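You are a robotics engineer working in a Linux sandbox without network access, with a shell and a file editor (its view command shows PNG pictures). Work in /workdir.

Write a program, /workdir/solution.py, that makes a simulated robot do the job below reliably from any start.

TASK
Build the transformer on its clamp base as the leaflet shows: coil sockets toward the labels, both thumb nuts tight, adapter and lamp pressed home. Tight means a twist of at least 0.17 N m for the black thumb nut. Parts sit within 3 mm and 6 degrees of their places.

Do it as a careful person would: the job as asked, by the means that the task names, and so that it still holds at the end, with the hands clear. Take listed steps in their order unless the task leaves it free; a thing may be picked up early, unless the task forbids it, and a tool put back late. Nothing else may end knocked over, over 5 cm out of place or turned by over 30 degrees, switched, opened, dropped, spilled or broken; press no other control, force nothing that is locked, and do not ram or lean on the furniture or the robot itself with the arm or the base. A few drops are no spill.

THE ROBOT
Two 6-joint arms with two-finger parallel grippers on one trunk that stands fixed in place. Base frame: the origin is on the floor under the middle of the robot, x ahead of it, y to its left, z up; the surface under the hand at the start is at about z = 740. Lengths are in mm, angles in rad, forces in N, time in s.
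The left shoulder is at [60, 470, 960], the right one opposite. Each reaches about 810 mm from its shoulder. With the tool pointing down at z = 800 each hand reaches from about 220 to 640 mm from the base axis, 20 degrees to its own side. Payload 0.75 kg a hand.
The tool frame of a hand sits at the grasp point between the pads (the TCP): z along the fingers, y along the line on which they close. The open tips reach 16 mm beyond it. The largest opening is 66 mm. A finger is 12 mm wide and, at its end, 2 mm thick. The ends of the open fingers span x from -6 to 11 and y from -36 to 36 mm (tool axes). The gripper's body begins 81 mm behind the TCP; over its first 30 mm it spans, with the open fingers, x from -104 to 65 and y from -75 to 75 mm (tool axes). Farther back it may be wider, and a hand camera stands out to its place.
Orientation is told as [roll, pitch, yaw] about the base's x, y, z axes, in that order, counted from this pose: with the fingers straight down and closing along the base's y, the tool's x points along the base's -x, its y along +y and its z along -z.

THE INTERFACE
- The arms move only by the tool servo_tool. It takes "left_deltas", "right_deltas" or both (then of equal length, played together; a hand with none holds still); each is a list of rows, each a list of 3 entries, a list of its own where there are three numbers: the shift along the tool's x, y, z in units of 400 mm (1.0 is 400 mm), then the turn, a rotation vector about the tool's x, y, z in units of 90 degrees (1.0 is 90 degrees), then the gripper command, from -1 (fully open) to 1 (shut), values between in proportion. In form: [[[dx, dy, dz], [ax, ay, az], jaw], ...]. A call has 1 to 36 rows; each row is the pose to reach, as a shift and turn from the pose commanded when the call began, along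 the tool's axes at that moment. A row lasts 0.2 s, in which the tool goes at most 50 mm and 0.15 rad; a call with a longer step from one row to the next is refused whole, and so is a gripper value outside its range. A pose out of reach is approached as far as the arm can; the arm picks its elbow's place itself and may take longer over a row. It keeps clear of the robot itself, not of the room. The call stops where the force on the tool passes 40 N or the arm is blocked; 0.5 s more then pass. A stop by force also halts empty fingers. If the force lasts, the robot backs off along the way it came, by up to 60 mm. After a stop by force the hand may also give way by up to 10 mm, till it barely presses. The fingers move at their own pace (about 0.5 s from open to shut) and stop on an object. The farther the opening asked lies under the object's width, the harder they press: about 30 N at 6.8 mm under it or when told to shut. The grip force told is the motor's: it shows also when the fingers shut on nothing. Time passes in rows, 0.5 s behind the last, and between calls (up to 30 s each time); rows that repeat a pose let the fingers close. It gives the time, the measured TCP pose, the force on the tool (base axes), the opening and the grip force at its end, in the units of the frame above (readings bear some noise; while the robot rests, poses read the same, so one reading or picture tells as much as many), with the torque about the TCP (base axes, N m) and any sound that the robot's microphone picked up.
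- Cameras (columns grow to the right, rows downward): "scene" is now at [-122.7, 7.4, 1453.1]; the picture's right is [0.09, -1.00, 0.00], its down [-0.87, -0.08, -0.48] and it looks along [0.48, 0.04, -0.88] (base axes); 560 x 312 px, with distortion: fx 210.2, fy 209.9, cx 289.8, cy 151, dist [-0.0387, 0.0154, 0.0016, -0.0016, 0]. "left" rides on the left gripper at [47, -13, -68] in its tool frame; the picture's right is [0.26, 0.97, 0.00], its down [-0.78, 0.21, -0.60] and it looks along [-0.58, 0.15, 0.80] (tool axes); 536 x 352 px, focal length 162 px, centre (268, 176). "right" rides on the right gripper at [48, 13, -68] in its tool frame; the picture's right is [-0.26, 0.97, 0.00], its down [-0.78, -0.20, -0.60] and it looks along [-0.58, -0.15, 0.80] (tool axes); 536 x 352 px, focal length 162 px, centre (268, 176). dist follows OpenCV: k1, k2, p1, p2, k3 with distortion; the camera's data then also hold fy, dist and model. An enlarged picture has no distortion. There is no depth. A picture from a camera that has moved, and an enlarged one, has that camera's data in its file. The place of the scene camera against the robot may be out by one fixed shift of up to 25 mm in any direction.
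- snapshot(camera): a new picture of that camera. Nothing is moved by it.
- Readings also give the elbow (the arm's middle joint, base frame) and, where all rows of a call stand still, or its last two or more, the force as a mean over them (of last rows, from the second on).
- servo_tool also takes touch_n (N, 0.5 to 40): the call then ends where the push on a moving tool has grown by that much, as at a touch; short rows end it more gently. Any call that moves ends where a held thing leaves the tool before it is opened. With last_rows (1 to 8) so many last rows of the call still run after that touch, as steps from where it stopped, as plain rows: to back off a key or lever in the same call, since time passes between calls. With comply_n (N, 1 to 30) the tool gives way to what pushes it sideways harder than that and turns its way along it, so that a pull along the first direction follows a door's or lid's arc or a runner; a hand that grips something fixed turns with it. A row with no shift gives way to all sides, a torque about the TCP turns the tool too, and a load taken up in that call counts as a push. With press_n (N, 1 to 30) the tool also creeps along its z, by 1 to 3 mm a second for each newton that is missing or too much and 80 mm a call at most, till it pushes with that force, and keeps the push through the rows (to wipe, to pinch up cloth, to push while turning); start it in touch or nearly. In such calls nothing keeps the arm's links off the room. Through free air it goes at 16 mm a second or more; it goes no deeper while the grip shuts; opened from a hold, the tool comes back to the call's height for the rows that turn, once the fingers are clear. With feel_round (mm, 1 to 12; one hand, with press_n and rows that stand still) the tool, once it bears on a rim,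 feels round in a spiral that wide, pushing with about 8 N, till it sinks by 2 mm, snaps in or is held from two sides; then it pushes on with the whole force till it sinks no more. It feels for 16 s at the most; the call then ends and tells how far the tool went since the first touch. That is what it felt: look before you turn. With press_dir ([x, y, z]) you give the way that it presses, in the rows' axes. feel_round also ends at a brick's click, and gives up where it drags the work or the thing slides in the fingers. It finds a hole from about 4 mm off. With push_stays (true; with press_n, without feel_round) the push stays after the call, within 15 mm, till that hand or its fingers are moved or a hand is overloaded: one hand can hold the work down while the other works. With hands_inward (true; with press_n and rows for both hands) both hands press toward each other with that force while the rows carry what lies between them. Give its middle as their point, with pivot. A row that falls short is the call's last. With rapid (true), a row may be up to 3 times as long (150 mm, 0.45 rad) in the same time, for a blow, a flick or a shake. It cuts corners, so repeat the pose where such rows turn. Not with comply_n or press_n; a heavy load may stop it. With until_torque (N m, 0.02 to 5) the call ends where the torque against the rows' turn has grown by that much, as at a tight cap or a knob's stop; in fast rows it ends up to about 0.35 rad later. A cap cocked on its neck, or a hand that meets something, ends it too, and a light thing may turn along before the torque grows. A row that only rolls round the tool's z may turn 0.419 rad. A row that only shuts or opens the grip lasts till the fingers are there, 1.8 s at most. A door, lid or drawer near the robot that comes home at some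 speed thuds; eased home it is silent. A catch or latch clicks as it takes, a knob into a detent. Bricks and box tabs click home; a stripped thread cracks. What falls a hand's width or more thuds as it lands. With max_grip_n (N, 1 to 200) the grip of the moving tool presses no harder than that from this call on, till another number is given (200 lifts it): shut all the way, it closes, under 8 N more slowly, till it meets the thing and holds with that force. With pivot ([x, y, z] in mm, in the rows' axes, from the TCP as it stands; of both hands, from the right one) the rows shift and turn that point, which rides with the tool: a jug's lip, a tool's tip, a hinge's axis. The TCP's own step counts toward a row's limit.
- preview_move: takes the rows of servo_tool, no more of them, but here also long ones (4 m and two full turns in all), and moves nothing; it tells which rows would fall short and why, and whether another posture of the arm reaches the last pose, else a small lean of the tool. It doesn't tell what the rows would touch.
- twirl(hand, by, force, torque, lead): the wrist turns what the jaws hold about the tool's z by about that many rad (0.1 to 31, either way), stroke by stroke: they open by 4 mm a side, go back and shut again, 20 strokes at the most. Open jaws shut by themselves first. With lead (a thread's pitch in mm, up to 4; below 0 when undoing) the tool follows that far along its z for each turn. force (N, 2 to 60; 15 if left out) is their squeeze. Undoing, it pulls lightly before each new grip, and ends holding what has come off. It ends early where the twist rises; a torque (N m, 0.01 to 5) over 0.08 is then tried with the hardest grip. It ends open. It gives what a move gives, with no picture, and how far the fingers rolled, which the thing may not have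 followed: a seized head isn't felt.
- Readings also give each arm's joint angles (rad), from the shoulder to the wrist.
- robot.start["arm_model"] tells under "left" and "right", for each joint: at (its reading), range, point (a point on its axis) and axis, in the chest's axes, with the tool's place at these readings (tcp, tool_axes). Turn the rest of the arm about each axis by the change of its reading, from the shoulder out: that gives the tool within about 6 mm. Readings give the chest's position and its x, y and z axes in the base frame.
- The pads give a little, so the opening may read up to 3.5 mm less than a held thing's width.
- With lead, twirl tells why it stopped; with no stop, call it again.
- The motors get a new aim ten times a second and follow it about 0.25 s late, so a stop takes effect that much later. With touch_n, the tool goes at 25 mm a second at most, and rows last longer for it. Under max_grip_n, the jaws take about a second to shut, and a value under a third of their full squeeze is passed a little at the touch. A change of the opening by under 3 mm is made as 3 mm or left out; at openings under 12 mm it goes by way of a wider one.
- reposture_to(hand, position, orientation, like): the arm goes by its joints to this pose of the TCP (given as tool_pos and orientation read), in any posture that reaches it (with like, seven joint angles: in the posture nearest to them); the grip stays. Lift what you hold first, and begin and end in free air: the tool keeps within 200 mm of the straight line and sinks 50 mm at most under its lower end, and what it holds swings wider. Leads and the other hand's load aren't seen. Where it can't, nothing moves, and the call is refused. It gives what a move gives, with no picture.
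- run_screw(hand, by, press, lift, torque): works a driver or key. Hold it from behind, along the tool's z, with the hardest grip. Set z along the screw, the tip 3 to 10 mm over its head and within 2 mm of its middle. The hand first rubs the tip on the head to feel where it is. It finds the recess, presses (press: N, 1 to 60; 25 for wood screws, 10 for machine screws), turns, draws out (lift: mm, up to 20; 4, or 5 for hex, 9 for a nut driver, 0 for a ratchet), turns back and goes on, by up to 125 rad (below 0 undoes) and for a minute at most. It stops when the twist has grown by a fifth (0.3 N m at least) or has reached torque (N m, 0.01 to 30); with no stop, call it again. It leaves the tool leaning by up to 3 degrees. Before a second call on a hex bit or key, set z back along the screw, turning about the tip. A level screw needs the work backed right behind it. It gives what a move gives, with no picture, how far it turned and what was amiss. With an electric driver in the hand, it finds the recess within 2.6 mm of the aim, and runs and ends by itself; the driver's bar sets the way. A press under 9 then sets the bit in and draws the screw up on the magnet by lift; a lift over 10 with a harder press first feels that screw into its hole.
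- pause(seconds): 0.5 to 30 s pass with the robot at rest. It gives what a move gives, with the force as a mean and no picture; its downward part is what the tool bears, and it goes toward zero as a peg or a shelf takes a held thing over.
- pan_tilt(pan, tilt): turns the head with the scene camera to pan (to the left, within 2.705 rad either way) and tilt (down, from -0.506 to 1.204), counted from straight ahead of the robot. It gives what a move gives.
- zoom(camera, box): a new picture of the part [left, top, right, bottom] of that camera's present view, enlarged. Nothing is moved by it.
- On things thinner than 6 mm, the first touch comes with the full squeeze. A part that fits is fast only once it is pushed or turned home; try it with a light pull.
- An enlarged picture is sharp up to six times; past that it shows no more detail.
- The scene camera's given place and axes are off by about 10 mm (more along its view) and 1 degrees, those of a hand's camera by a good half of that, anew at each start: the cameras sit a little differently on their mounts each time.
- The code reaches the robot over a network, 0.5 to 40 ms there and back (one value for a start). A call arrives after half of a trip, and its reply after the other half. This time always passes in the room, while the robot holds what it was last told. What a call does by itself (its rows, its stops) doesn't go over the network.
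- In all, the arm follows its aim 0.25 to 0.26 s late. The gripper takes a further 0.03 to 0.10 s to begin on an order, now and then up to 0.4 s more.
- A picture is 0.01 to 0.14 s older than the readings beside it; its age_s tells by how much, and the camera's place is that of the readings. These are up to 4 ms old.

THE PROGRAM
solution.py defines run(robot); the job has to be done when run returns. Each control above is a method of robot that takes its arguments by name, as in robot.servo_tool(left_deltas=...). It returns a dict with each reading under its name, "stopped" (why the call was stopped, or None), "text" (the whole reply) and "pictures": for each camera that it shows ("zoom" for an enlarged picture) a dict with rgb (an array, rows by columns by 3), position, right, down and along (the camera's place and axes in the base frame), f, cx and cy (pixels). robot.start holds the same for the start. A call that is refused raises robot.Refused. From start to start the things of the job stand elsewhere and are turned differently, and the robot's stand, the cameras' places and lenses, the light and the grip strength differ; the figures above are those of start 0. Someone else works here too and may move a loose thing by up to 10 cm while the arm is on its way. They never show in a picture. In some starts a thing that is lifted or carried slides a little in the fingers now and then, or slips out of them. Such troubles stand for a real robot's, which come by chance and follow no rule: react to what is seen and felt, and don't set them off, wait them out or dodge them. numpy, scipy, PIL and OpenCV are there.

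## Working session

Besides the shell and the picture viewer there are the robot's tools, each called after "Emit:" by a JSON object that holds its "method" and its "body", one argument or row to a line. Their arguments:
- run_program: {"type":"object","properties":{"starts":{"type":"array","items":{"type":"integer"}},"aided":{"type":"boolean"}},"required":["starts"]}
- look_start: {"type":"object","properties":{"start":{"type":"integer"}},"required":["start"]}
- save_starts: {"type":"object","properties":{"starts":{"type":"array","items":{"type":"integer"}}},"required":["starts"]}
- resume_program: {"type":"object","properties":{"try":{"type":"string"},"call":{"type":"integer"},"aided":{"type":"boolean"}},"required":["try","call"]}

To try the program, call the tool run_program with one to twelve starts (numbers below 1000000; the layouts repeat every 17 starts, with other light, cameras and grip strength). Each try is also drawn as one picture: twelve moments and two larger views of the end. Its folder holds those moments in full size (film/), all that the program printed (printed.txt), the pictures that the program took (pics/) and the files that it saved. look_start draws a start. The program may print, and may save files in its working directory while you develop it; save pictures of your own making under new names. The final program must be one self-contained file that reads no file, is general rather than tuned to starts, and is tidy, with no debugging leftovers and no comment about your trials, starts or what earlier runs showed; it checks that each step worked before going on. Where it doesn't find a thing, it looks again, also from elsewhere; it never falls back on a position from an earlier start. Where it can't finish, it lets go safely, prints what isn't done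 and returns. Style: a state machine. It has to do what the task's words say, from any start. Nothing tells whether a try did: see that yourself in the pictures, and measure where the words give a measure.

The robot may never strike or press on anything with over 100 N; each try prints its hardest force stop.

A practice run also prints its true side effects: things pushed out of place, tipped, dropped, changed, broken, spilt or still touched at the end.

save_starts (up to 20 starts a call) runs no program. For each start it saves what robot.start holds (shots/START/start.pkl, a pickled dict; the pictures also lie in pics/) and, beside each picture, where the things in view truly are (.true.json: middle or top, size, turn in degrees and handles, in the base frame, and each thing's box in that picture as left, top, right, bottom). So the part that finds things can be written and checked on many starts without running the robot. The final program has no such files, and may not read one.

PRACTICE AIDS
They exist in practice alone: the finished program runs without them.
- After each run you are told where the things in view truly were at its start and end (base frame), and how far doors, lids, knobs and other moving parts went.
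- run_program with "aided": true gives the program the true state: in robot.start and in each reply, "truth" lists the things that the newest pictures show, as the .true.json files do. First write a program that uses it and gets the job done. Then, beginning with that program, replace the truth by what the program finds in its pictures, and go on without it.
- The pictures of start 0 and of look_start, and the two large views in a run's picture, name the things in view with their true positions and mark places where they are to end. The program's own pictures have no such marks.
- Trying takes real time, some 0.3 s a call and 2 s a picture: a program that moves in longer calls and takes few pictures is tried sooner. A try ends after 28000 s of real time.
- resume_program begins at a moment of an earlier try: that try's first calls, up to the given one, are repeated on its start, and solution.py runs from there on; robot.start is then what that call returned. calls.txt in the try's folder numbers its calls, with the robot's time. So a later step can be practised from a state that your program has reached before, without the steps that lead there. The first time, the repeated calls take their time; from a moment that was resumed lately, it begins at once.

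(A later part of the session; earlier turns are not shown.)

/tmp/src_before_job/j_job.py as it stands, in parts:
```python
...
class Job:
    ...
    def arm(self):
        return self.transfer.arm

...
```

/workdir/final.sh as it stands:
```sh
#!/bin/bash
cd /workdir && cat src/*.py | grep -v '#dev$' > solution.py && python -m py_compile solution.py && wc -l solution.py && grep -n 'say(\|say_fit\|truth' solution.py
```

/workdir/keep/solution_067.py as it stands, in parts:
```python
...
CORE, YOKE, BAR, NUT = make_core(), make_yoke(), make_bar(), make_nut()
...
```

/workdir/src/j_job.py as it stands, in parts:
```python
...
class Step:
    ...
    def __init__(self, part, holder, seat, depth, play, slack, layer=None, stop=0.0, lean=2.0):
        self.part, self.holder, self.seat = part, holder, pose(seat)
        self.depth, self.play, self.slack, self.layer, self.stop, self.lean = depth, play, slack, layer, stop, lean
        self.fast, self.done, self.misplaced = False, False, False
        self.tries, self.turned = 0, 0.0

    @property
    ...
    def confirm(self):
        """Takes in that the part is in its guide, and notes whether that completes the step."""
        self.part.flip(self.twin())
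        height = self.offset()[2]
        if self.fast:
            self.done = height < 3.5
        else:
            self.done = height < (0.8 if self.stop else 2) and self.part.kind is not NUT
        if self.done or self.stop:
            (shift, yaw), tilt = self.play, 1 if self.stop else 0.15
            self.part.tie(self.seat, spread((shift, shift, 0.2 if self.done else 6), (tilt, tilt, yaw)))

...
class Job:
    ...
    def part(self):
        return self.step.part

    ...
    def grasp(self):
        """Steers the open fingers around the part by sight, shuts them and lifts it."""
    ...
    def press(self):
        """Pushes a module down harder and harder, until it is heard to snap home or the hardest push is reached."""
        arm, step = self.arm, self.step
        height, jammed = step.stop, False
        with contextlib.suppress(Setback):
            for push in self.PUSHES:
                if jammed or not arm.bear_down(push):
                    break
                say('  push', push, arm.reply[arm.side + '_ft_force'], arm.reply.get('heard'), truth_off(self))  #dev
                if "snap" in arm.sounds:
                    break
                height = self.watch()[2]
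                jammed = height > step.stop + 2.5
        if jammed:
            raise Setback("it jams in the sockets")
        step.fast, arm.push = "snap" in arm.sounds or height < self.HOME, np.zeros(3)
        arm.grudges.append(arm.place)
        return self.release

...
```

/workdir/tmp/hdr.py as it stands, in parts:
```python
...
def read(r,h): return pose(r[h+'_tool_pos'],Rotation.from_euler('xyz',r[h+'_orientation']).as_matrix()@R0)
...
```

View /workdir/runs/067_start250/film.png

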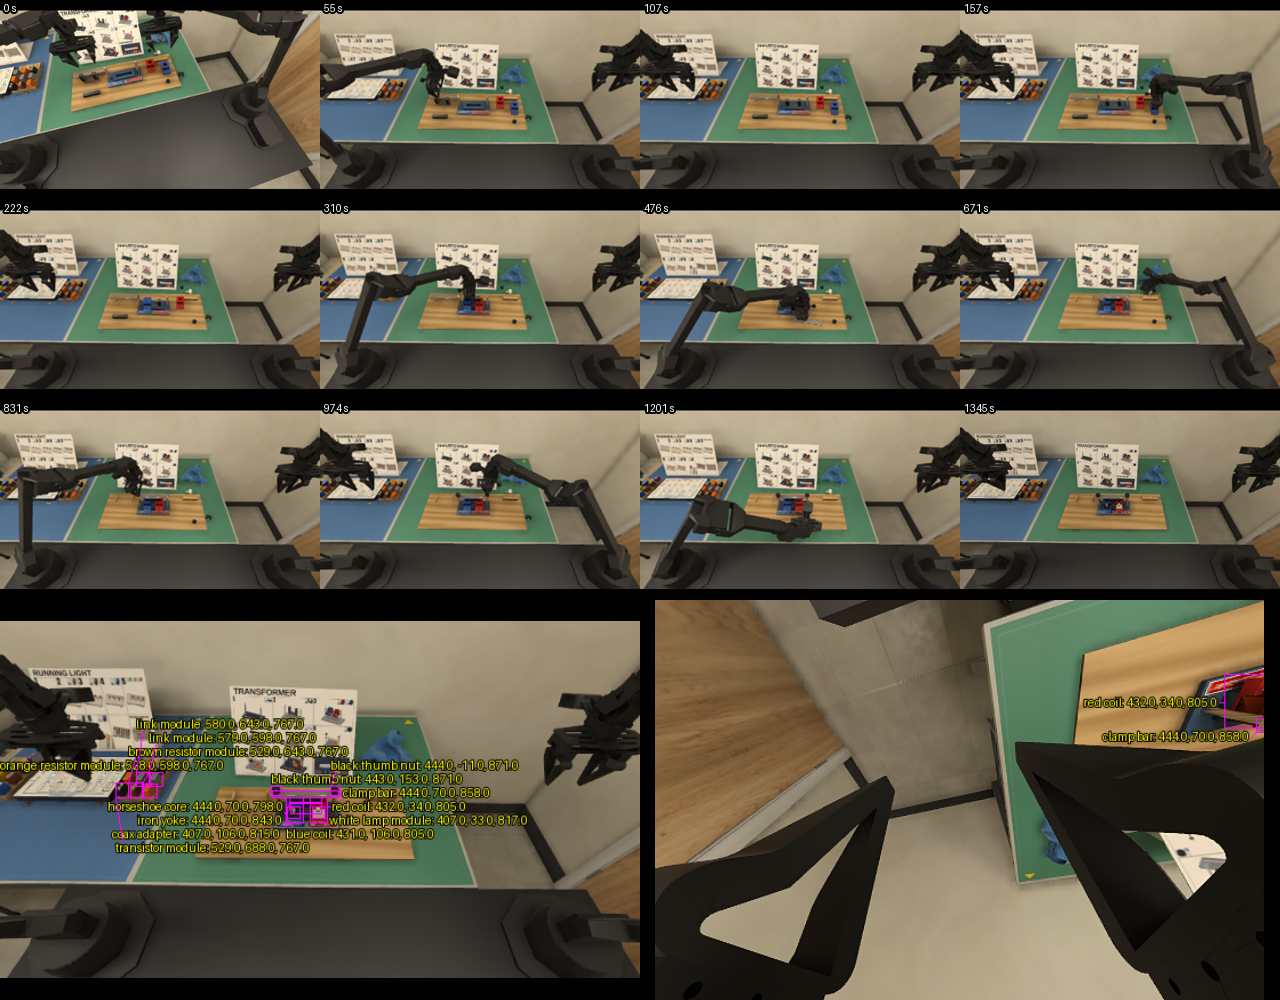

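Emit:
{"method": "run_program", "body": {
  "starts": [254,255,256,257,258,271,272,273,274,275,265,267]
}}

```text
start 254: the program ran to its end; ended at 996 s after 880 calls; force stops 1, the hardest at 40 N; side effects: none; picture: runs/068_start254/film.png
truly, at the start (base frame, mm): horseshoe core middle [524.0, 212.0, 784.0], turned 106.0 degrees; iron yoke middle [397.0, 241.0, 759.0], turned -172.0 degrees; clamp bar middle [572.0, 215.0, 764.0], turned -90.0 degrees; blue coil middle [448.0, -209.0, 771.0], turned -33.0 degrees; red coil middle [636.0, -239.0, 769.0], turned 127.0 degrees; black thumb nut middle [313.0, -326.0, 747.0], turned -161.0 degrees; black thumb nut middle [382.0, -238.0, 756.0], turned -93.0 degrees; coax adapter middle [552.0, -302.0, 754.0], turned 40.0 degrees; white lamp module middle [616.0, -316.0, 748.0], turned 75.0 degrees; clamp base middle [495.0, 20.0, 813.0], turned -90.0 degrees; transformer kit board middle [485.0, 20.0, 754.0], turned -90.0 degrees
truly, at the end (base frame, mm): horseshoe core middle [494.0, 20.0, 798.0], turned 90.0 degrees; iron yoke middle [495.0, 19.0, 843.0], turned -90.0 degrees; clamp bar middle [494.0, 20.0, 858.0], turned -90.0 degrees; blue coil middle [481.0, 56.0, 805.0], turned -90.0 degrees; red coil middle [482.0, -16.0, 805.0], turned -89.0 degrees; black thumb nut middle [495.0, -61.0, 871.0], turned 43.0 degrees; black thumb nut middle [493.0, 103.0, 871.0], turned -2.0 degrees; coax adapter middle [457.0, 56.0, 815.0], turned 90.0 degrees; white lamp module middle [458.0, -16.0, 817.0], turned 91.0 degrees; orange resistor module middle [578.0, 548.0, 767.0], turned -90.0 degrees; brown resistor module middle [578.0, 593.0, 767.0], turned -90.0 degrees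; transistor module middle [578.0, 638.0, 767.0], turned -90.0 degrees
bar: the left arm was stopped: stopped in row 6 (left hand): the held thing left the tool; the commanded pose is now the measured one
The transformer is built.

start 255: the program ran to its end; ended at 967 s after 853 calls; force stops 0; side effects: none; picture: runs/068_start255/film.png
truly, at the start (base frame, mm): horseshoe core middle [450.0, 265.0, 784.0], turned -90.0 degrees; iron yoke middle [334.0, 255.0, 759.0], turned 29.0 degrees; clamp bar middle [522.0, 265.0, 764.0], turned -90.0 degrees; blue coil middle [432.0, -180.0, 771.0], turned -90.0 degrees; red coil middle [437.0, -98.0, 771.0], turned 81.0 degrees; black thumb nut middle [324.0, -232.0, 756.0], turned 83.0 degrees; black thumb nut middle [345.0, -170.0, 756.0], turned 90.0 degrees; coax adapter middle [478.0, -247.0, 755.0], turned -67.0 degrees; white lamp module middle [302.0, -26.0, 757.0], turned 141.0 degrees; clamp base middle [445.0, 70.0, 813.0], turned -90.0 degrees; transformer kit board middle [435.0, 70.0, 754.0], turned -90.0 degrees
truly, at the end (base frame, mm): horseshoe core middle [443.0, 71.0, 798.0], turned 91.0 degrees; iron yoke middle [443.0, 71.0, 843.0], turned 91.0 degrees; clamp bar middle [443.0, 71.0, 858.0], turned -89.0 degrees; blue coil middle [430.0, 107.0, 805.0], turned -90.0 degrees; red coil middle [431.0, 35.0, 805.0], turned -89.0 degrees; black thumb nut middle [444.0, -10.0, 871.0], turned -57.0 degrees; black thumb nut middle [442.0, 154.0, 871.0], turned 37.0 degrees; coax adapter middle [406.0, 107.0, 815.0], turned 90.0 degrees; white lamp module middle [407.0, 35.0, 817.0], turned 91.0 degrees; orange resistor module middle [528.0, 598.0, 767.0], turned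 -90.0 degrees; brown resistor module middle [529.0, 643.0, 767.0], turned -90.0 degrees; link module middle [579.0, 598.0, 767.0], turned -90.0 degrees; transistor module middle [529.0, 688.0, 767.0], turned -90.0 degrees; link module middle [580.0, 643.0, 767.0], turned -90.0 degrees
red coil: the right arm was stopped: stopped in row 10 (right hand): the held thing left the tool; the commanded pose is now the measured one
The transformer is built.

start 256: the program ran to its end; ended at 881 s after 785 calls; force stops 0; side effects: none; picture: runs/068_start256/film.png
truly, at the start (base frame, mm): horseshoe core middle [308.0, -1.0, 775.0], turned 85.0 degrees; iron yoke middle [640.0, 185.0, 750.0], turned -91.0 degrees; clamp bar middle [572.0, 215.0, 764.0], turned -90.0 degrees; blue coil middle [483.0, -230.0, 771.0], turned -90.0 degrees; red coil middle [355.0, -306.0, 769.0], turned -31.0 degrees; black thumb nut middle [488.0, -173.0, 756.0], turned -48.0 degrees; black thumb nut middle [395.0, -220.0, 756.0], turned 90.0 degrees; coax adapter middle [446.0, -328.0, 748.0], turned 158.0 degrees; white lamp module middle [644.0, -246.0, 748.0], turned -44.0 degrees; clamp base middle [495.0, 20.0, 813.0], turned -90.0 degrees; transformer kit board middle [485.0, 20.0, 754.0], turned -90.0 degrees
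truly, at the end (base frame, mm): horseshoe core middle [494.0, 20.0, 798.0], turned 90.0 degrees; iron yoke middle [494.0, 20.0, 843.0], turned 90.0 degrees; clamp bar middle [494.0, 21.0, 858.0], turned -90.0 degrees; blue coil middle [481.0, 55.0, 805.0], turned -90.0 degrees; red coil middle [481.0, -15.0, 805.0], turned -90.0 degrees; black thumb nut middle [494.0, 103.0, 871.0], turned -6.0 degrees; black thumb nut middle [494.0, -61.0, 871.0], turned -149.0 degrees; coax adapter middle [457.0, 54.0, 815.0], turned 90.0 degrees; white lamp module middle [457.0, -16.0, 817.0], turned 90.0 degrees; orange resistor module middle [578.0, 548.0, 767.0], turned -90.0 degrees; brown resistor module middle [578.0, 593.0, 767.0], turned -90.0 degrees; transistor module middle [578.0, 638.0, 767.0], turned -90.0 degrees
The transformer is built.

start 257: the program ran to its end; ended at 966 s after 917 calls; force stops 0; side effects: none; picture: runs/068_start257/film.png
truly, at the start (base frame, mm): horseshoe core middle [500.0, 215.0, 784.0], turned -90.0 degrees; iron yoke middle [323.0, 224.0, 750.0], turned -76.0 degrees; clamp bar middle [572.0, 215.0, 764.0], turned -90.0 degrees; blue coil middle [469.0, -227.0, 771.0], turned 137.0 degrees; red coil middle [635.0, -190.0, 768.0], turned 180.0 degrees; black thumb nut middle [353.0, -153.0, 756.0], turned 128.0 degrees; black thumb nut middle [384.0, -262.0, 756.0], turned -160.0 degrees; coax adapter middle [575.0, -241.0, 779.0], turned -90.0 degrees; white lamp module middle [648.0, -281.0, 748.0], turned -111.0 degrees; clamp base middle [495.0, 20.0, 813.0], turned -90.0 degrees; transformer kit board middle [485.0, 20.0, 754.0], turned -90.0 degrees
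truly, at the end (base frame, mm): horseshoe core middle [494.0, 20.0, 798.0], turned -90.0 degrees; iron yoke middle [493.0, 20.0, 843.0], turned 90.0 degrees; clamp bar middle [494.0, 21.0, 858.0], turned -90.0 degrees; blue coil middle [481.0, 55.0, 805.0], turned -88.0 degrees; red coil middle [481.0, -15.0, 805.0], turned -90.0 degrees; black thumb nut middle [493.0, 102.0, 871.0], turned 49.0 degrees; black thumb nut middle [493.0, -62.0, 871.0], turned 84.0 degrees; coax adapter middle [457.0, 54.0, 815.0], turned -88.0 degrees; white lamp module middle [457.0, -16.0, 817.0], turned 90.0 degrees; orange resistor module middle [578.0, 548.0, 767.0], turned -90.0 degrees; brown resistor module middle [578.0, 593.0, 767.0], turned -90.0 degrees; transistor module middle [578.0, 638.0, 767.0], turned -90.0 degrees
thumb nut: the right arm cannot reach
The transformer is built.

start 258: the program ran to its end; ended at 908 s after 839 calls; force stops 1, the hardest at 40 N; side effects: none; picture: runs/068_start258/film.png
truly, at the start (base frame, mm): horseshoe core middle [613.0, -40.0, 750.0], turned -87.0 degrees; iron yoke middle [408.0, 176.0, 759.0], turned 161.0 degrees; clamp bar middle [522.0, 165.0, 764.0], turned -90.0 degrees; blue coil middle [432.0, -280.0, 771.0], turned -90.0 degrees; red coil middle [655.0, -188.0, 762.0], turned -157.0 degrees; black thumb nut middle [272.0, -159.0, 747.0], turned 11.0 degrees; black thumb nut middle [345.0, -270.0, 756.0], turned 90.0 degrees; coax adapter middle [370.0, -336.0, 757.0], turned -126.0 degrees; white lamp module middle [559.0, -206.0, 757.0], turned 77.0 degrees; clamp base middle [445.0, -30.0, 813.0], turned -90.0 degrees; transformer kit board middle [435.0, -30.0, 754.0],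 turned -90.0 degrees
truly, at the end (base frame, mm): horseshoe core middle [441.0, -28.0, 798.0], turned -89.0 degrees; iron yoke middle [442.0, -29.0, 843.0], turned -88.0 degrees; clamp bar middle [441.0, -28.0, 858.0], turned -88.0 degrees; blue coil middle [428.0, 6.0, 805.0], turned -88.0 degrees; red coil middle [429.0, -64.0, 805.0], turned -88.0 degrees; black thumb nut middle [439.0, 54.0, 871.0], turned -84.0 degrees; black thumb nut middle [443.0, -110.0, 871.0], turned 58.0 degrees; coax adapter middle [404.0, 5.0, 815.0], turned 92.0 degrees; white lamp module middle [405.0, -65.0, 817.0], turned 92.0 degrees; orange resistor module middle [528.0, 498.0, 767.0], turned -90.0 degrees; brown resistor module middle [529.0, 543.0, 767.0], turned -90.0 degrees; transistor module middle [529.0, 588.0, 767.0], turned -90.0 degrees; link module middle [579.0, 498.0, 767.0], turned -90.0 degrees; link module middle [580.0, 543.0, 767.0], turned -90.0 degrees; orange resistor module middle [580.0, 588.0, 767.0], turned -90.0 degrees
core: the right arm was stopped: stopped in row 32 (right hand): the force on the tool passed its limit at 40 N (the readings are from after the stop); the commanded pose is now the measured one
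The transformer is built.

start 271: the program ran to its end; ended at 926 s after 793 calls; force stops 0; side effects: none; picture: runs/068_start271/film.png
truly, at the start (base frame, mm): horseshoe core middle [524.0, 212.0, 784.0], turned 106.0 degrees; iron yoke middle [397.0, 241.0, 759.0], turned -172.0 degrees; clamp bar middle [572.0, 215.0, 764.0], turned -90.0 degrees; blue coil middle [448.0, -210.0, 771.0], turned -33.0 degrees; red coil middle [636.0, -240.0, 769.0], turned 127.0 degrees; black thumb nut middle [313.0, -326.0, 747.0], turned -161.0 degrees; black thumb nut middle [382.0, -238.0, 756.0], turned -93.0 degrees; coax adapter middle [552.0, -302.0, 754.0], turned 40.0 degrees; white lamp module middle [616.0, -316.0, 748.0], turned 75.0 degrees; clamp base middle [495.0, 20.0, 813.0], turned -90.0 degrees; transformer kit board middle [485.0, 20.0, 754.0], turned -90.0 degrees
truly, at the end (base frame, mm): horseshoe core middle [494.0, 20.0, 798.0], turned 90.0 degrees; iron yoke middle [495.0, 19.0, 843.0], turned 90.0 degrees; clamp bar middle [494.0, 21.0, 858.0], turned -90.0 degrees; blue coil middle [481.0, 54.0, 805.0], turned -89.0 degrees; red coil middle [481.0, -16.0, 805.0], turned -90.0 degrees; black thumb nut middle [494.0, -62.0, 871.0], turned 62.0 degrees; black thumb nut middle [494.0, 102.0, 871.0], turned 136.0 degrees; coax adapter middle [457.0, 54.0, 815.0], turned 91.0 degrees; white lamp module middle [457.0, -16.0, 817.0], turned 90.0 degrees; orange resistor module middle [578.0, 548.0, 767.0], turned -90.0 degrees; brown resistor module middle [579.0, 593.0, 767.0], turned -90.0 degrees; transistor module middle [579.0, 638.0, 767.0], turned -90.0 degrees
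The transformer is built.

start 272: the program ran to its end; ended at 1079 s after 932 calls; force stops 0; side effects: none; picture: runs/068_start272/film.png
truly, at the start (base frame, mm): horseshoe core middle [450.0, 265.0, 784.0], turned -90.0 degrees; iron yoke middle [334.0, 255.0, 759.0], turned 29.0 degrees; clamp bar middle [522.0, 265.0, 764.0], turned -90.0 degrees; blue coil middle [432.0, -180.0, 771.0], turned -90.0 degrees; red coil middle [437.0, -98.0, 771.0], turned 81.0 degrees; black thumb nut middle [324.0, -232.0, 756.0], turned 83.0 degrees; black thumb nut middle [345.0, -170.0, 756.0], turned 90.0 degrees; coax adapter middle [478.0, -247.0, 755.0], turned -67.0 degrees; white lamp module middle [302.0, -26.0, 757.0], turned 141.0 degrees; clamp base middle [445.0, 70.0, 813.0], turned -90.0 degrees; transformer kit board middle [435.0, 70.0, 754.0], turned -90.0 degrees
truly, at the end (base frame, mm): horseshoe core middle [444.0, 70.0, 798.0], turned 90.0 degrees; iron yoke middle [442.0, 70.0, 843.0], turned 90.0 degrees; clamp bar middle [444.0, 71.0, 858.0], turned 90.0 degrees; blue coil middle [431.0, 106.0, 805.0], turned -90.0 degrees; red coil middle [431.0, 34.0, 805.0], turned -89.0 degrees; black thumb nut middle [445.0, -12.0, 871.0], turned -48.0 degrees; black thumb nut middle [444.0, 152.0, 871.0], turned -10.0 degrees; coax adapter middle [407.0, 106.0, 815.0], turned 90.0 degrees; white lamp module middle [407.0, 34.0, 817.0], turned 91.0 degrees; orange resistor module middle [528.0, 598.0, 767.0], turned -90.0 degrees; brown resistor module middle [529.0, 643.0, 767.0], turned -90.0 degrees; link module middle [579.0, 598.0, 767.0], turned -90.0 degrees; transistor module middle [529.0, 688.0, 767.0], turned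 -90.0 degrees; link module middle [580.0, 643.0, 767.0], turned -90.0 degrees
thumb nut: it is not where it was
adapter: it is not where it was
The transformer is built.

start 273: the program ran to its end; ended at 910 s after 814 calls; force stops 0; side effects: none; picture: runs/068_start273/film.png
truly, at the start (base frame, mm): horseshoe core middle [308.0, -2.0, 775.0], turned 85.0 degrees; iron yoke middle [640.0, 185.0, 750.0], turned -91.0 degrees; clamp bar middle [572.0, 215.0, 764.0], turned -90.0 degrees; blue coil middle [482.0, -230.0, 771.0], turned -90.0 degrees; red coil middle [355.0, -307.0, 769.0], turned -31.0 degrees; black thumb nut middle [488.0, -173.0, 756.0], turned -48.0 degrees; black thumb nut middle [395.0, -220.0, 756.0], turned 90.0 degrees; coax adapter middle [446.0, -328.0, 748.0], turned 158.0 degrees; white lamp module middle [644.0, -246.0, 748.0], turned -44.0 degrees; clamp base middle [495.0, 20.0, 813.0], turned -90.0 degrees; transformer kit board middle [485.0, 20.0, 754.0], turned -90.0 degrees
truly, at the end (base frame, mm): horseshoe core middle [494.0, 20.0, 798.0], turned 90.0 degrees; iron yoke middle [494.0, 19.0, 843.0], turned 90.0 degrees; clamp bar middle [494.0, 19.0, 858.0], turned -90.0 degrees; blue coil middle [481.0, 54.0, 805.0], turned -90.0 degrees; red coil middle [481.0, -16.0, 805.0], turned -89.0 degrees; black thumb nut middle [494.0, 102.0, 871.0], turned -77.0 degrees; black thumb nut middle [494.0, -62.0, 871.0], turned -35.0 degrees; coax adapter middle [457.0, 54.0, 815.0], turned 90.0 degrees; white lamp module middle [457.0, -17.0, 817.0], turned 91.0 degrees; orange resistor module middle [578.0, 548.0, 767.0], turned -90.0 degrees; brown resistor module middle [579.0, 593.0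, 767.0], turned -90.0 degrees; transistor module middle [579.0, 638.0, 767.0], turned -90.0 degrees
The transformer is built.

start 274: the program ran to its end; ended at 933 s after 863 calls; force stops 1, the hardest at 40 N; side effects: none; picture: runs/068_start274/film.png
truly, at the start (base frame, mm): horseshoe core middle [500.0, 215.0, 784.0], turned -90.0 degrees; iron yoke middle [323.0, 224.0, 750.0], turned -76.0 degrees; clamp bar middle [572.0, 215.0, 764.0], turned -90.0 degrees; blue coil middle [469.0, -227.0, 771.0], turned 136.0 degrees; red coil middle [635.0, -190.0, 768.0], turned 180.0 degrees; black thumb nut middle [353.0, -153.0, 756.0], turned 128.0 degrees; black thumb nut middle [384.0, -262.0, 756.0], turned -161.0 degrees; coax adapter middle [575.0, -241.0, 779.0], turned -90.0 degrees; white lamp module middle [647.0, -281.0, 748.0], turned -111.0 degrees; clamp base middle [495.0, 20.0, 813.0], turned -90.0 degrees; transformer kit board middle [485.0, 20.0, 754.0], turned -90.0 degrees
truly, at the end (base frame, mm): horseshoe core middle [493.0, 21.0, 798.0], turned -89.0 degrees; iron yoke middle [493.0, 21.0, 843.0], turned 91.0 degrees; clamp bar middle [493.0, 22.0, 858.0], turned -89.0 degrees; blue coil middle [480.0, 56.0, 805.0], turned -89.0 degrees; red coil middle [481.0, -15.0, 805.0], turned -87.0 degrees; black thumb nut middle [492.0, 103.0, 871.0], turned -161.0 degrees; black thumb nut middle [494.0, -61.0, 871.0], turned -54.0 degrees; coax adapter middle [456.0, 55.0, 815.0], turned -89.0 degrees; white lamp module middle [457.0, -16.0, 818.0], turned 93.0 degrees; orange resistor module middle [578.0, 548.0, 767.0], turned -90.0 degrees; brown resistor module middle [579.0, 593.0, 767.0], turned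 -90.0 degrees; transistor module middle [579.0, 638.0, 767.0], turned -90.0 degrees
The transformer is built.

start 275: the program ran to its end; ended at 911 s after 844 calls; force stops 0; side effects: none; picture: runs/068_start275/film.png
truly, at the start (base frame, mm): horseshoe core middle [613.0, -40.0, 750.0], turned -87.0 degrees; iron yoke middle [408.0, 176.0, 759.0], turned 161.0 degrees; clamp bar middle [522.0, 165.0, 764.0], turned -90.0 degrees; blue coil middle [432.0, -280.0, 771.0], turned -90.0 degrees; red coil middle [655.0, -188.0, 762.0], turned -157.0 degrees; black thumb nut middle [272.0, -159.0, 747.0], turned 11.0 degrees; black thumb nut middle [345.0, -270.0, 756.0], turned 90.0 degrees; coax adapter middle [370.0, -336.0, 757.0], turned -126.0 degrees; white lamp module middle [559.0, -206.0, 757.0], turned 77.0 degrees; clamp base middle [445.0, -30.0, 813.0], turned -90.0 degrees; transformer kit board middle [435.0, -30.0, 754.0], turned -90.0 degrees; transformer leaflet middle [752.0, 125.0, 873.0], turned -86.0 degrees
truly, at the end (base frame, mm): horseshoe core middle [444.0, -30.0, 798.0], turned -90.0 degrees; iron yoke middle [445.0, -30.0, 843.0], turned -90.0 degrees; clamp bar middle [445.0, -30.0, 858.0], turned -90.0 degrees; blue coil middle [432.0, 5.0, 805.0], turned -90.0 degrees; red coil middle [432.0, -66.0, 805.0], turned -88.0 degrees; black thumb nut middle [444.0, 52.0, 871.0], turned -120.0 degrees; black thumb nut middle [445.0, -112.0, 871.0], turned 174.0 degrees; coax adapter middle [407.0, 5.0, 817.0], turned 90.0 degrees; white lamp module middle [408.0, -67.0, 817.0], turned 92.0 degrees; orange resistor module middle [528.0, 498.0, 767.0], turned -90.0 degrees; brown resistor module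 middle [529.0, 543.0, 767.0], turned -90.0 degrees; transistor module middle [529.0, 588.0, 767.0], turned -90.0 degrees; link module middle [579.0, 498.0, 767.0], turned -90.0 degrees; link module middle [580.0, 543.0, 767.0], turned -90.0 degrees; orange resistor module middle [580.0, 588.0, 767.0], turned -90.0 degrees
thumb nut: it is not where it was
The transformer is built.

start 265: the program ran to its end; ended at 1040 s after 937 calls; force stops 0; side effects: none; picture: runs/068_start265/film.png
truly, at the start (base frame, mm): horseshoe core middle [634.0, 253.0, 775.0], turned 89.0 degrees; iron yoke middle [490.0, 316.0, 759.0], turned 33.0 degrees; clamp bar middle [572.0, 315.0, 764.0], turned -90.0 degrees; blue coil middle [477.0, -127.0, 771.0], turned 2.0 degrees; red coil middle [483.0, -45.0, 771.0], turned -90.0 degrees; black thumb nut middle [365.0, -62.0, 756.0], turned 45.0 degrees; black thumb nut middle [407.0, -110.0, 756.0], turned -18.0 degrees; coax adapter middle [490.0, -188.0, 757.0], turned 165.0 degrees; white lamp module middle [633.0, -94.0, 754.0], turned -20.0 degrees; clamp base middle [495.0, 120.0, 813.0], turned -90.0 degrees; transformer kit board middle [485.0, 120.0, 754.0], turned -90.0 degrees; transformer leaflet middle [783.0, 199.0, 873.0], turned -84.0 degrees; orange resistor module middle [578.0, 648.0, 767.0], turned -90.0 degrees; link module middle [629.0, 648.0, 767.0], turned -90.0 degrees; brown resistor module middle [578.0, 693.0, 767.0], turned -90.0 degrees; transistor module middle [680.0, 648.0, 767.0], turned -90.0 degrees
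truly, at the end (base frame, mm): horseshoe core middle [491.0, 120.0, 798.0], turned 88.0 degrees; iron yoke middle [492.0, 120.0, 843.0], turned -92.0 degrees; clamp bar middle [491.0, 120.0, 858.0], turned -93.0 degrees; blue coil middle [479.0, 156.0, 805.0], turned -93.0 degrees; red coil middle [477.0, 86.0, 805.0], turned -92.0 degrees; black thumb nut middle [494.0, 202.0, 871.0], turned 109.0 degrees; black thumb nut middle [488.0, 38.0, 871.0], turned -135.0 degrees; coax adapter middle [455.0, 158.0, 815.0], turned 87.0 degrees; white lamp module middle [452.0, 87.0, 817.0], turned 88.0 degrees
The transformer is built.

start 267: the program ran to its end; ended at 933 s after 850 calls; force stops 0; side effects: none; picture: runs/068_start267/film.png
truly, at the start (base frame, mm): horseshoe core middle [471.0, 265.0, 784.0], turned -94.0 degrees; iron yoke middle [375.0, 265.0, 759.0], turned -90.0 degrees; clamp bar middle [522.0, 265.0, 764.0], turned -90.0 degrees; blue coil middle [433.0, -180.0, 771.0], turned -90.0 degrees; red coil middle [474.0, -95.0, 771.0], turned -91.0 degrees; black thumb nut middle [632.0, -120.0, 747.0], turned -166.0 degrees; black thumb nut middle [345.0, -170.0, 756.0], turned 90.0 degrees; coax adapter middle [382.0, -263.0, 748.0], turned -110.0 degrees; white lamp module middle [592.0, -173.0, 748.0], turned 177.0 degrees; clamp base middle [445.0, 70.0, 813.0], turned -90.0 degrees; transformer kit board middle [435.0, 70.0, 754.0], turned -90.0 degrees; transformer leaflet middle [721.0, 128.0, 873.0], turned -93.0 degrees
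truly, at the end (base frame, mm): horseshoe core middle [445.0, 70.0, 798.0], turned -90.0 degrees; iron yoke middle [446.0, 69.0, 843.0], turned 90.0 degrees; clamp bar middle [445.0, 69.0, 858.0], turned 90.0 degrees; blue coil middle [432.0, 105.0, 805.0], turned -90.0 degrees; red coil middle [432.0, 35.0, 805.0], turned -90.0 degrees; black thumb nut middle [445.0, 152.0, 871.0], turned 166.0 degrees; black thumb nut middle [445.0, -12.0, 871.0], turned -158.0 degrees; coax adapter middle [408.0, 106.0, 815.0], turned 90.0 degrees; white lamp module middle [408.0, 35.0, 817.0], turned 90.0 degrees; orange resistor module middle [528.0, 598.0, 767.0], turned -90.0 degrees; brown resistor module middle [529.0, 643.0, 767.0], turned -90.0 degrees; link module middle [579.0, 598.0, 767.0], turned -90.0 degrees; transistor module middle [529.0, 688.0, 767.0], turned -90.0 degrees; link module middle [580.0, 643.0, 767.0], turned -90.0 degrees
The transformer is built.
```

```bash
cd /workdir; for r in 275 274 254; do echo == $r; grep -n -v "s servo_tool$\|s zoom$\|s snapshot$\|s reposture_to$\|s pan_tilt$" runs/068_start$r/calls.txt | cut -c1-120 | tail -14; done; ls runs/068_start275/pics | wc -l; ls runs/068_start275/pics | tail -4
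```

```text
== 275
731:731 787.4 s preview_move
735:735 789.6 s preview_move
739:739 791.9 s preview_move
743:743 794.1 s preview_move
747:747 796.4 s preview_move
817:817 874.4 s preview_move
821:821 876.6 s preview_move
825:825 878.9 s preview_move
829:829 881.2 s preview_move
== 274
777:777 832.3 s preview_move
781:781 834.5 s preview_move
785:785 836.8 s preview_move
789:789 839.0 s preview_move
835:835 889.0 s preview_move
839:839 891.3 s preview_move
843:843 893.7 s preview_move
847:847 896.0 s preview_move
== 254
767:767 863.3 s preview_move
771:771 865.7 s preview_move
775:775 868.0 s preview_move
779:779 870.4 s preview_move
783:783 872.7 s preview_move
852:852 952.2 s preview_move
856:856 954.5 s preview_move
860:860 956.9 s preview_move
864:864 959.2 s preview_move
758
887_zoom.json
887_zoom.png
890_zoom.json
890_zoom.png
```

```bash
cd /workdir && cat > tmp/t100.py <<'E'
import glob,re,os,collections
# every module press in the traced runs: how it ended
rows=[]
for d in sorted(glob.glob('/workdir/runs/0[56]*')):
    f=d+'/trace.txt'
    if not os.path.exists(f) or int(os.path.basename(d)[:3])<56: continue
    L=[l for l in open(f) if '  fit ' not in l]
    i=0
    while i<len(L):
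        if '== press' in L[i]:
            j=i+1; seg=[]
            while j<len(L) and '== choose' not in L[j] and '== recover' not in L[j]: seg.append(L[j]); j+=1
            t=''.join(seg)
            pushes=re.findall(r'push (\d+) \[.*?\] (\S+)',t)
            hs=re.findall(r'off seat \[\s*\S+\s+\S+\s+(\S+)',t)
            chk=re.findall(r'check (?:adapter|lamp) \S+ \[\s*\S+\s+\S+\s+(\S+).*?T\[(.*?)\]',t)
            rows.append((os.path.basename(d),pushes,hs,chk,'snap' in t))
            i=j
        else: i+=1
print(len(rows),'presses;',sum(r[4] for r in rows),'with snap')
print(collections.Counter(r[1][-1][0] for r in rows if r[4] and r[1]))
for r in rows:
    if not r[4]: print(r[0],[p[0] for p in r[1]],r[2],r[3])
E
python tmp/t100.py
```

```text
190 presses; 175 with snap
Counter({'22': 85, '28': 57, '16': 23, '34': 10})
056_start121 ['10', '16', '22', '28', '34'] ['3.5', '3.4', '3.', '3.', '-1.1'] [('-0.6', ' 1. -0. -1.')]
059_start137 ['10', '16', '22', '28', '34'] ['3.9', '2.6', '2.4', '-1.5', '-1.6'] [('-0.2', ' 1. -0. -1.')]
059_start141 ['10', '16', '22'] ['4.4', '4.2', '3.5'] [('-0.2', '-1. -0. -1.')]
059_start141 ['10', '16', '22', '28', '34'] ['5.3', '2.5', '-1.7', '-1.8', '-2.2'] [('-0.3', ' 2. -0. -1.')]
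059_start146 ['10', '16', '22', '28', '34'] ['5.', '3.8', '2.9', '-0.4', '-0.2'] [('0.6', '-1. -1. -1.')]
060_start152 ['10'] ['10.8'] []
061_start153 ['10', '16', '22', '28', '34'] ['4.8', '4.2', '2.8', '-0.8', '-1.'] [('-0.3', '-2. -1. -1.')]
062_start173 ['10', '16', '22', '28', '34'] ['3.9', '3.1', '2.5', '2.1', '-1.3'] [('0.2', ' 0. -0. -1.')]
062_start175 ['10', '16', '22'] ['5.3', '5.2', '4.6'] [('5.', ' 0. -0.  5.')]
062_start175 ['10', '16', '22'] ['3.9', '3.6', '3.1'] [('-0.', '-1. -2. -1.')]
062_start176 ['10', '16', '22', '28', '34'] ['4.3', '3.5', '2.5', '-1.5', '-1.7'] [('-0.3', '-1. -0. -1.')]
062_start179 ['10', '16', '22', '28', '34'] ['4.', '3.5', '-0.5', '-0.5', '-1.4'] [('-0.4', '-1. -0. -1.')]
062_start180 ['10', '16', '22', '28', '34'] ['3.6', '3.3', '1.9', '-1.7', '-1.8'] [('-0.3', '-1.  0. -1.')]
064_start185 ['10', '16', '22', '28', '34'] ['5.', '4.8', '4.4', '3.8', '2.4'] [('0.', ' 1. -1. -1.')]
066_start241 ['10', '16', '22', '28', '34'] ['3.3', '2.7', '2.4', '-1.2', '-1.3'] [('-0.3', ' 1. -0. -1.')]
```

```bash
cd /workdir && for s in "275 745 765" "275 827 844" "274 845 863" "274 787 797" "254 781 790" "254 862 872"; do set -- $s; echo "== $1: $(sed -n "$2,$3p" runs/068_start$1/calls.txt | awk '{printf "%s:%s ", $1, substr($4,1,4)}')"; done; grep -h "stopped\|force" runs/068_start{254,274,275}/calls.txt | head; cat > solution.py <<'E'
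def run(robot):
    s = robot.start
    print("heard:", s.get("heard"), "| stopped:", s.get("stopped"))
    print("forces", s["left_ft_force"], s["right_ft_force"], "widths", s["left_gripper_width"], s["right_gripper_width"])
    r = robot.snapshot(camera="scene")
    for t in r.get("truth") or []:
        if any(w in t["name"] for w in ("coil", "adapter", "lamp", "core")):
            print(t["name"], t["centre"], t["yaw"], t["tilt"], t["foot_top_z"])
E
```

```text
== 275: 745:zoom 746:zoom 747:prev 748:serv 749:zoom 750:zoom 751:serv 752:serv 753:zoom 754:serv 755:serv 756:serv 757:zoom 758:serv 759:serv 760:zoom 761:zoom 762:zoom 763:zoom 764:zoom 765:serv 
== 275: 827:zoom 828:zoom 829:prev 830:serv 831:serv 832:serv 833:zoom 834:serv 835:serv 836:serv 837:zoom 838:serv 839:zoom 840:serv 841:serv 842:serv 843:serv 844:serv 
== 274: 845:zoom 846:zoom 847:prev 848:serv 849:serv 850:serv 851:zoom 852:serv 853:serv 854:serv 855:zoom 856:serv 857:serv 858:zoom 859:serv 860:serv 861:serv 862:serv 863:serv 
== 274: 787:zoom 788:zoom 789:prev 790:serv 791:serv 792:serv 793:repo 794:zoom 795:serv 796:serv 797:serv 
== 254: 781:zoom 782:zoom 783:prev 784:serv 785:serv 786:serv 787:repo 788:zoom 789:serv 790:serv 
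== 254: 862:zoom 863:zoom 864:prev 865:serv 866:serv 867:serv 868:zoom 869:serv 870:serv 871:serv 872:zoom 
```

Emit:
{"method": "resume_program", "body": {
  "try": "068_start275",
  "call": 748,
  "aided": true
}}

```text
start 275: the program ran to its end; ended at 798 s after 1 calls; force stops 0; side effects: tf blue is still touched; tf adapter is still touched; picture: runs/069_start275/film.png
truly, at the start (base frame, mm): horseshoe core middle [613.0, -40.0, 750.0], turned -87.0 degrees; iron yoke middle [408.0, 176.0, 759.0], turned 161.0 degrees; clamp bar middle [522.0, 165.0, 764.0], turned -90.0 degrees; blue coil middle [432.0, -280.0, 771.0], turned -90.0 degrees; red coil middle [655.0, -188.0, 762.0], turned -157.0 degrees; black thumb nut middle [272.0, -159.0, 747.0], turned 11.0 degrees; black thumb nut middle [345.0, -270.0, 756.0], turned 90.0 degrees; coax adapter middle [370.0, -336.0, 757.0], turned -126.0 degrees; white lamp module middle [559.0, -206.0, 757.0], turned 77.0 degrees; clamp base middle [445.0, -30.0, 813.0], turned -90.0 degrees; transformer kit board middle [435.0, -30.0, 754.0], turned -90.0 degrees; transformer leaflet middle [752.0, 125.0, 873.0], turned -86.0 degrees
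truly, at the end (base frame, mm): horseshoe core middle [444.0, -30.0, 798.0], turned -90.0 degrees; iron yoke middle [443.0, -30.0, 843.0], turned -90.0 degrees; clamp bar middle [445.0, -30.0, 858.0], turned -90.0 degrees; blue coil middle [431.0, 4.0, 805.0], turned -90.0 degrees; red coil middle [431.0, -65.0, 805.0], turned -90.0 degrees; black thumb nut middle [444.0, 52.0, 871.0], turned -120.0 degrees; black thumb nut middle [445.0, -112.0, 871.0], turned 174.0 degrees; coax adapter middle [407.0, 4.0, 816.0], turned 90.0 degrees; white lamp module middle [559.0, -206.0, 757.0], turned 77.0 degrees; clamp base middle [445.0, -30.0, 813.0], turned -90.0 degrees; transformer kit board middle [435.0, -30.0, 754.0], turned -90.0 degrees; transformer leaflet middle [752.0, 125.0, 873.0], turned -86.0 degrees; orange resistor module middle [528.0, 498.0, 767.0], turned -90.0 degrees; brown resistor module middle [529.0, 543.0, 767.0], turned -90.0 degrees; transistor module middle [529.0, 588.0, 767.0], turned -90.0 degrees; link module middle [579.0, 498.0, 767.0], turned -90.0 degrees
heard: None | stopped: None
forces [0.4, 0.2, -0.9] [3.6, 4.5, 32.1] widths 66.1 32.9
horseshoe core [444.0, -30.0, 798.0] -90.0 1 [763.0, 833.0]
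clamp bar [445.0, -30.0, 858.0] -90.0 0 [853.0, 863.0]
blue coil [431.0, 4.0, 805.0] -90.0 3 [781.0, 829.0]
red coil [431.0, -65.0, 805.0] -90.0 1 [782.0, 828.0]
coax adapter [407.0, 4.0, 816.0] 90.0 1 [791.0, 842.0]
white lamp module [559.0, -206.0, 757.0] 77.0 90 [749.0, 766.0]
clamp base [445.0, -30.0, 813.0] -90.0 0 [749.0, 877.0]
```

```bash
cd /workdir && cp solution.py tmp/probe.py && cp keep/solution_067.py solution.py
```

```text
(no output)
```

```bash
cd /workdir && python - <<'E'
f='src/j_job.py'; s=open(f).read()
def sub(a,b):
    global s
    assert s.count(a)==1,a
    s=s.replace(a,b)
sub("        self.tries, self.turned = 0, 0.0\n","        self.tries, self.presses, self.turned = 0, 0, 0.0\n")
sub("""        else:
            self.done = height < (0.8 if self.stop else 2) and self.part.kind is not NUT
""","""        elif self.stop:
            self.done = self.presses > 1 and height < 0.8
        else:
            self.done = height < 2
""")
sub('''        """Pushes a module down harder and harder, until it is heard to snap home or the hardest push is reached."""
''','''        """Pushes a module down harder and harder, until it is heard to snap home or the hardest push is reached.

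        Without a snap, its height counts only once it has been pressed again with a new grasp."""
''')
sub("""        step.fast, arm.push = "snap" in arm.sounds or height < self.HOME, np.zeros(3)
""","""        step.presses += 1
        step.fast, arm.push = "snap" in arm.sounds or (step.presses > 1 and height < self.HOME), np.zeros(3)
""")
open(f,'w').write(s)
E
./final.sh; diff keep/solution_067.py solution.py; grep -n -A3 "grudges" src/f_plan.py | head -20; cp solution.py keep/solution_070.py; md5sum solution.py
```

```text
2756 solution.py
2092c2092
<         self.tries, self.turned = 0, 0.0
---
>         self.tries, self.presses, self.turned = 0, 0, 0.0
2128a2129,2130
>         elif self.stop:
>             self.done = self.presses > 1 and height < 0.8
2130c2132
<             self.done = height < (0.8 if self.stop else 2) and self.part.kind is not NUT
---
>             self.done = height < 2
2575c2577,2579
<         """Pushes a module down harder and harder, until it is heard to snap home or the hardest push is reached."""
---
>         """Pushes a module down harder and harder, until it is heard to snap home or the hardest push is reached.
> 
>         Without a snap, its height counts only once it has been pressed again with a new grasp."""
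2588c2592,2593
<         step.fast, arm.push = "snap" in arm.sounds or height < self.HOME, np.zeros(3)
---
>         step.presses += 1
>         step.fast, arm.push = "snap" in arm.sounds or (step.presses > 1 and height < self.HOME), np.zeros(3)
104:    for grudge in arm.grudges:
105-        cost += np.exp(-(((T - grudge) * (2, 2, 2, 0.02)) ** 2).sum((1, 2)))
106-    possible = np.flatnonzero(np.isfinite(cost))
107-    for batch in np.array_split(possible, len(possible) // 1000 + 1):
adfa38812d629cadad3adbeda5959552  solution.py
```

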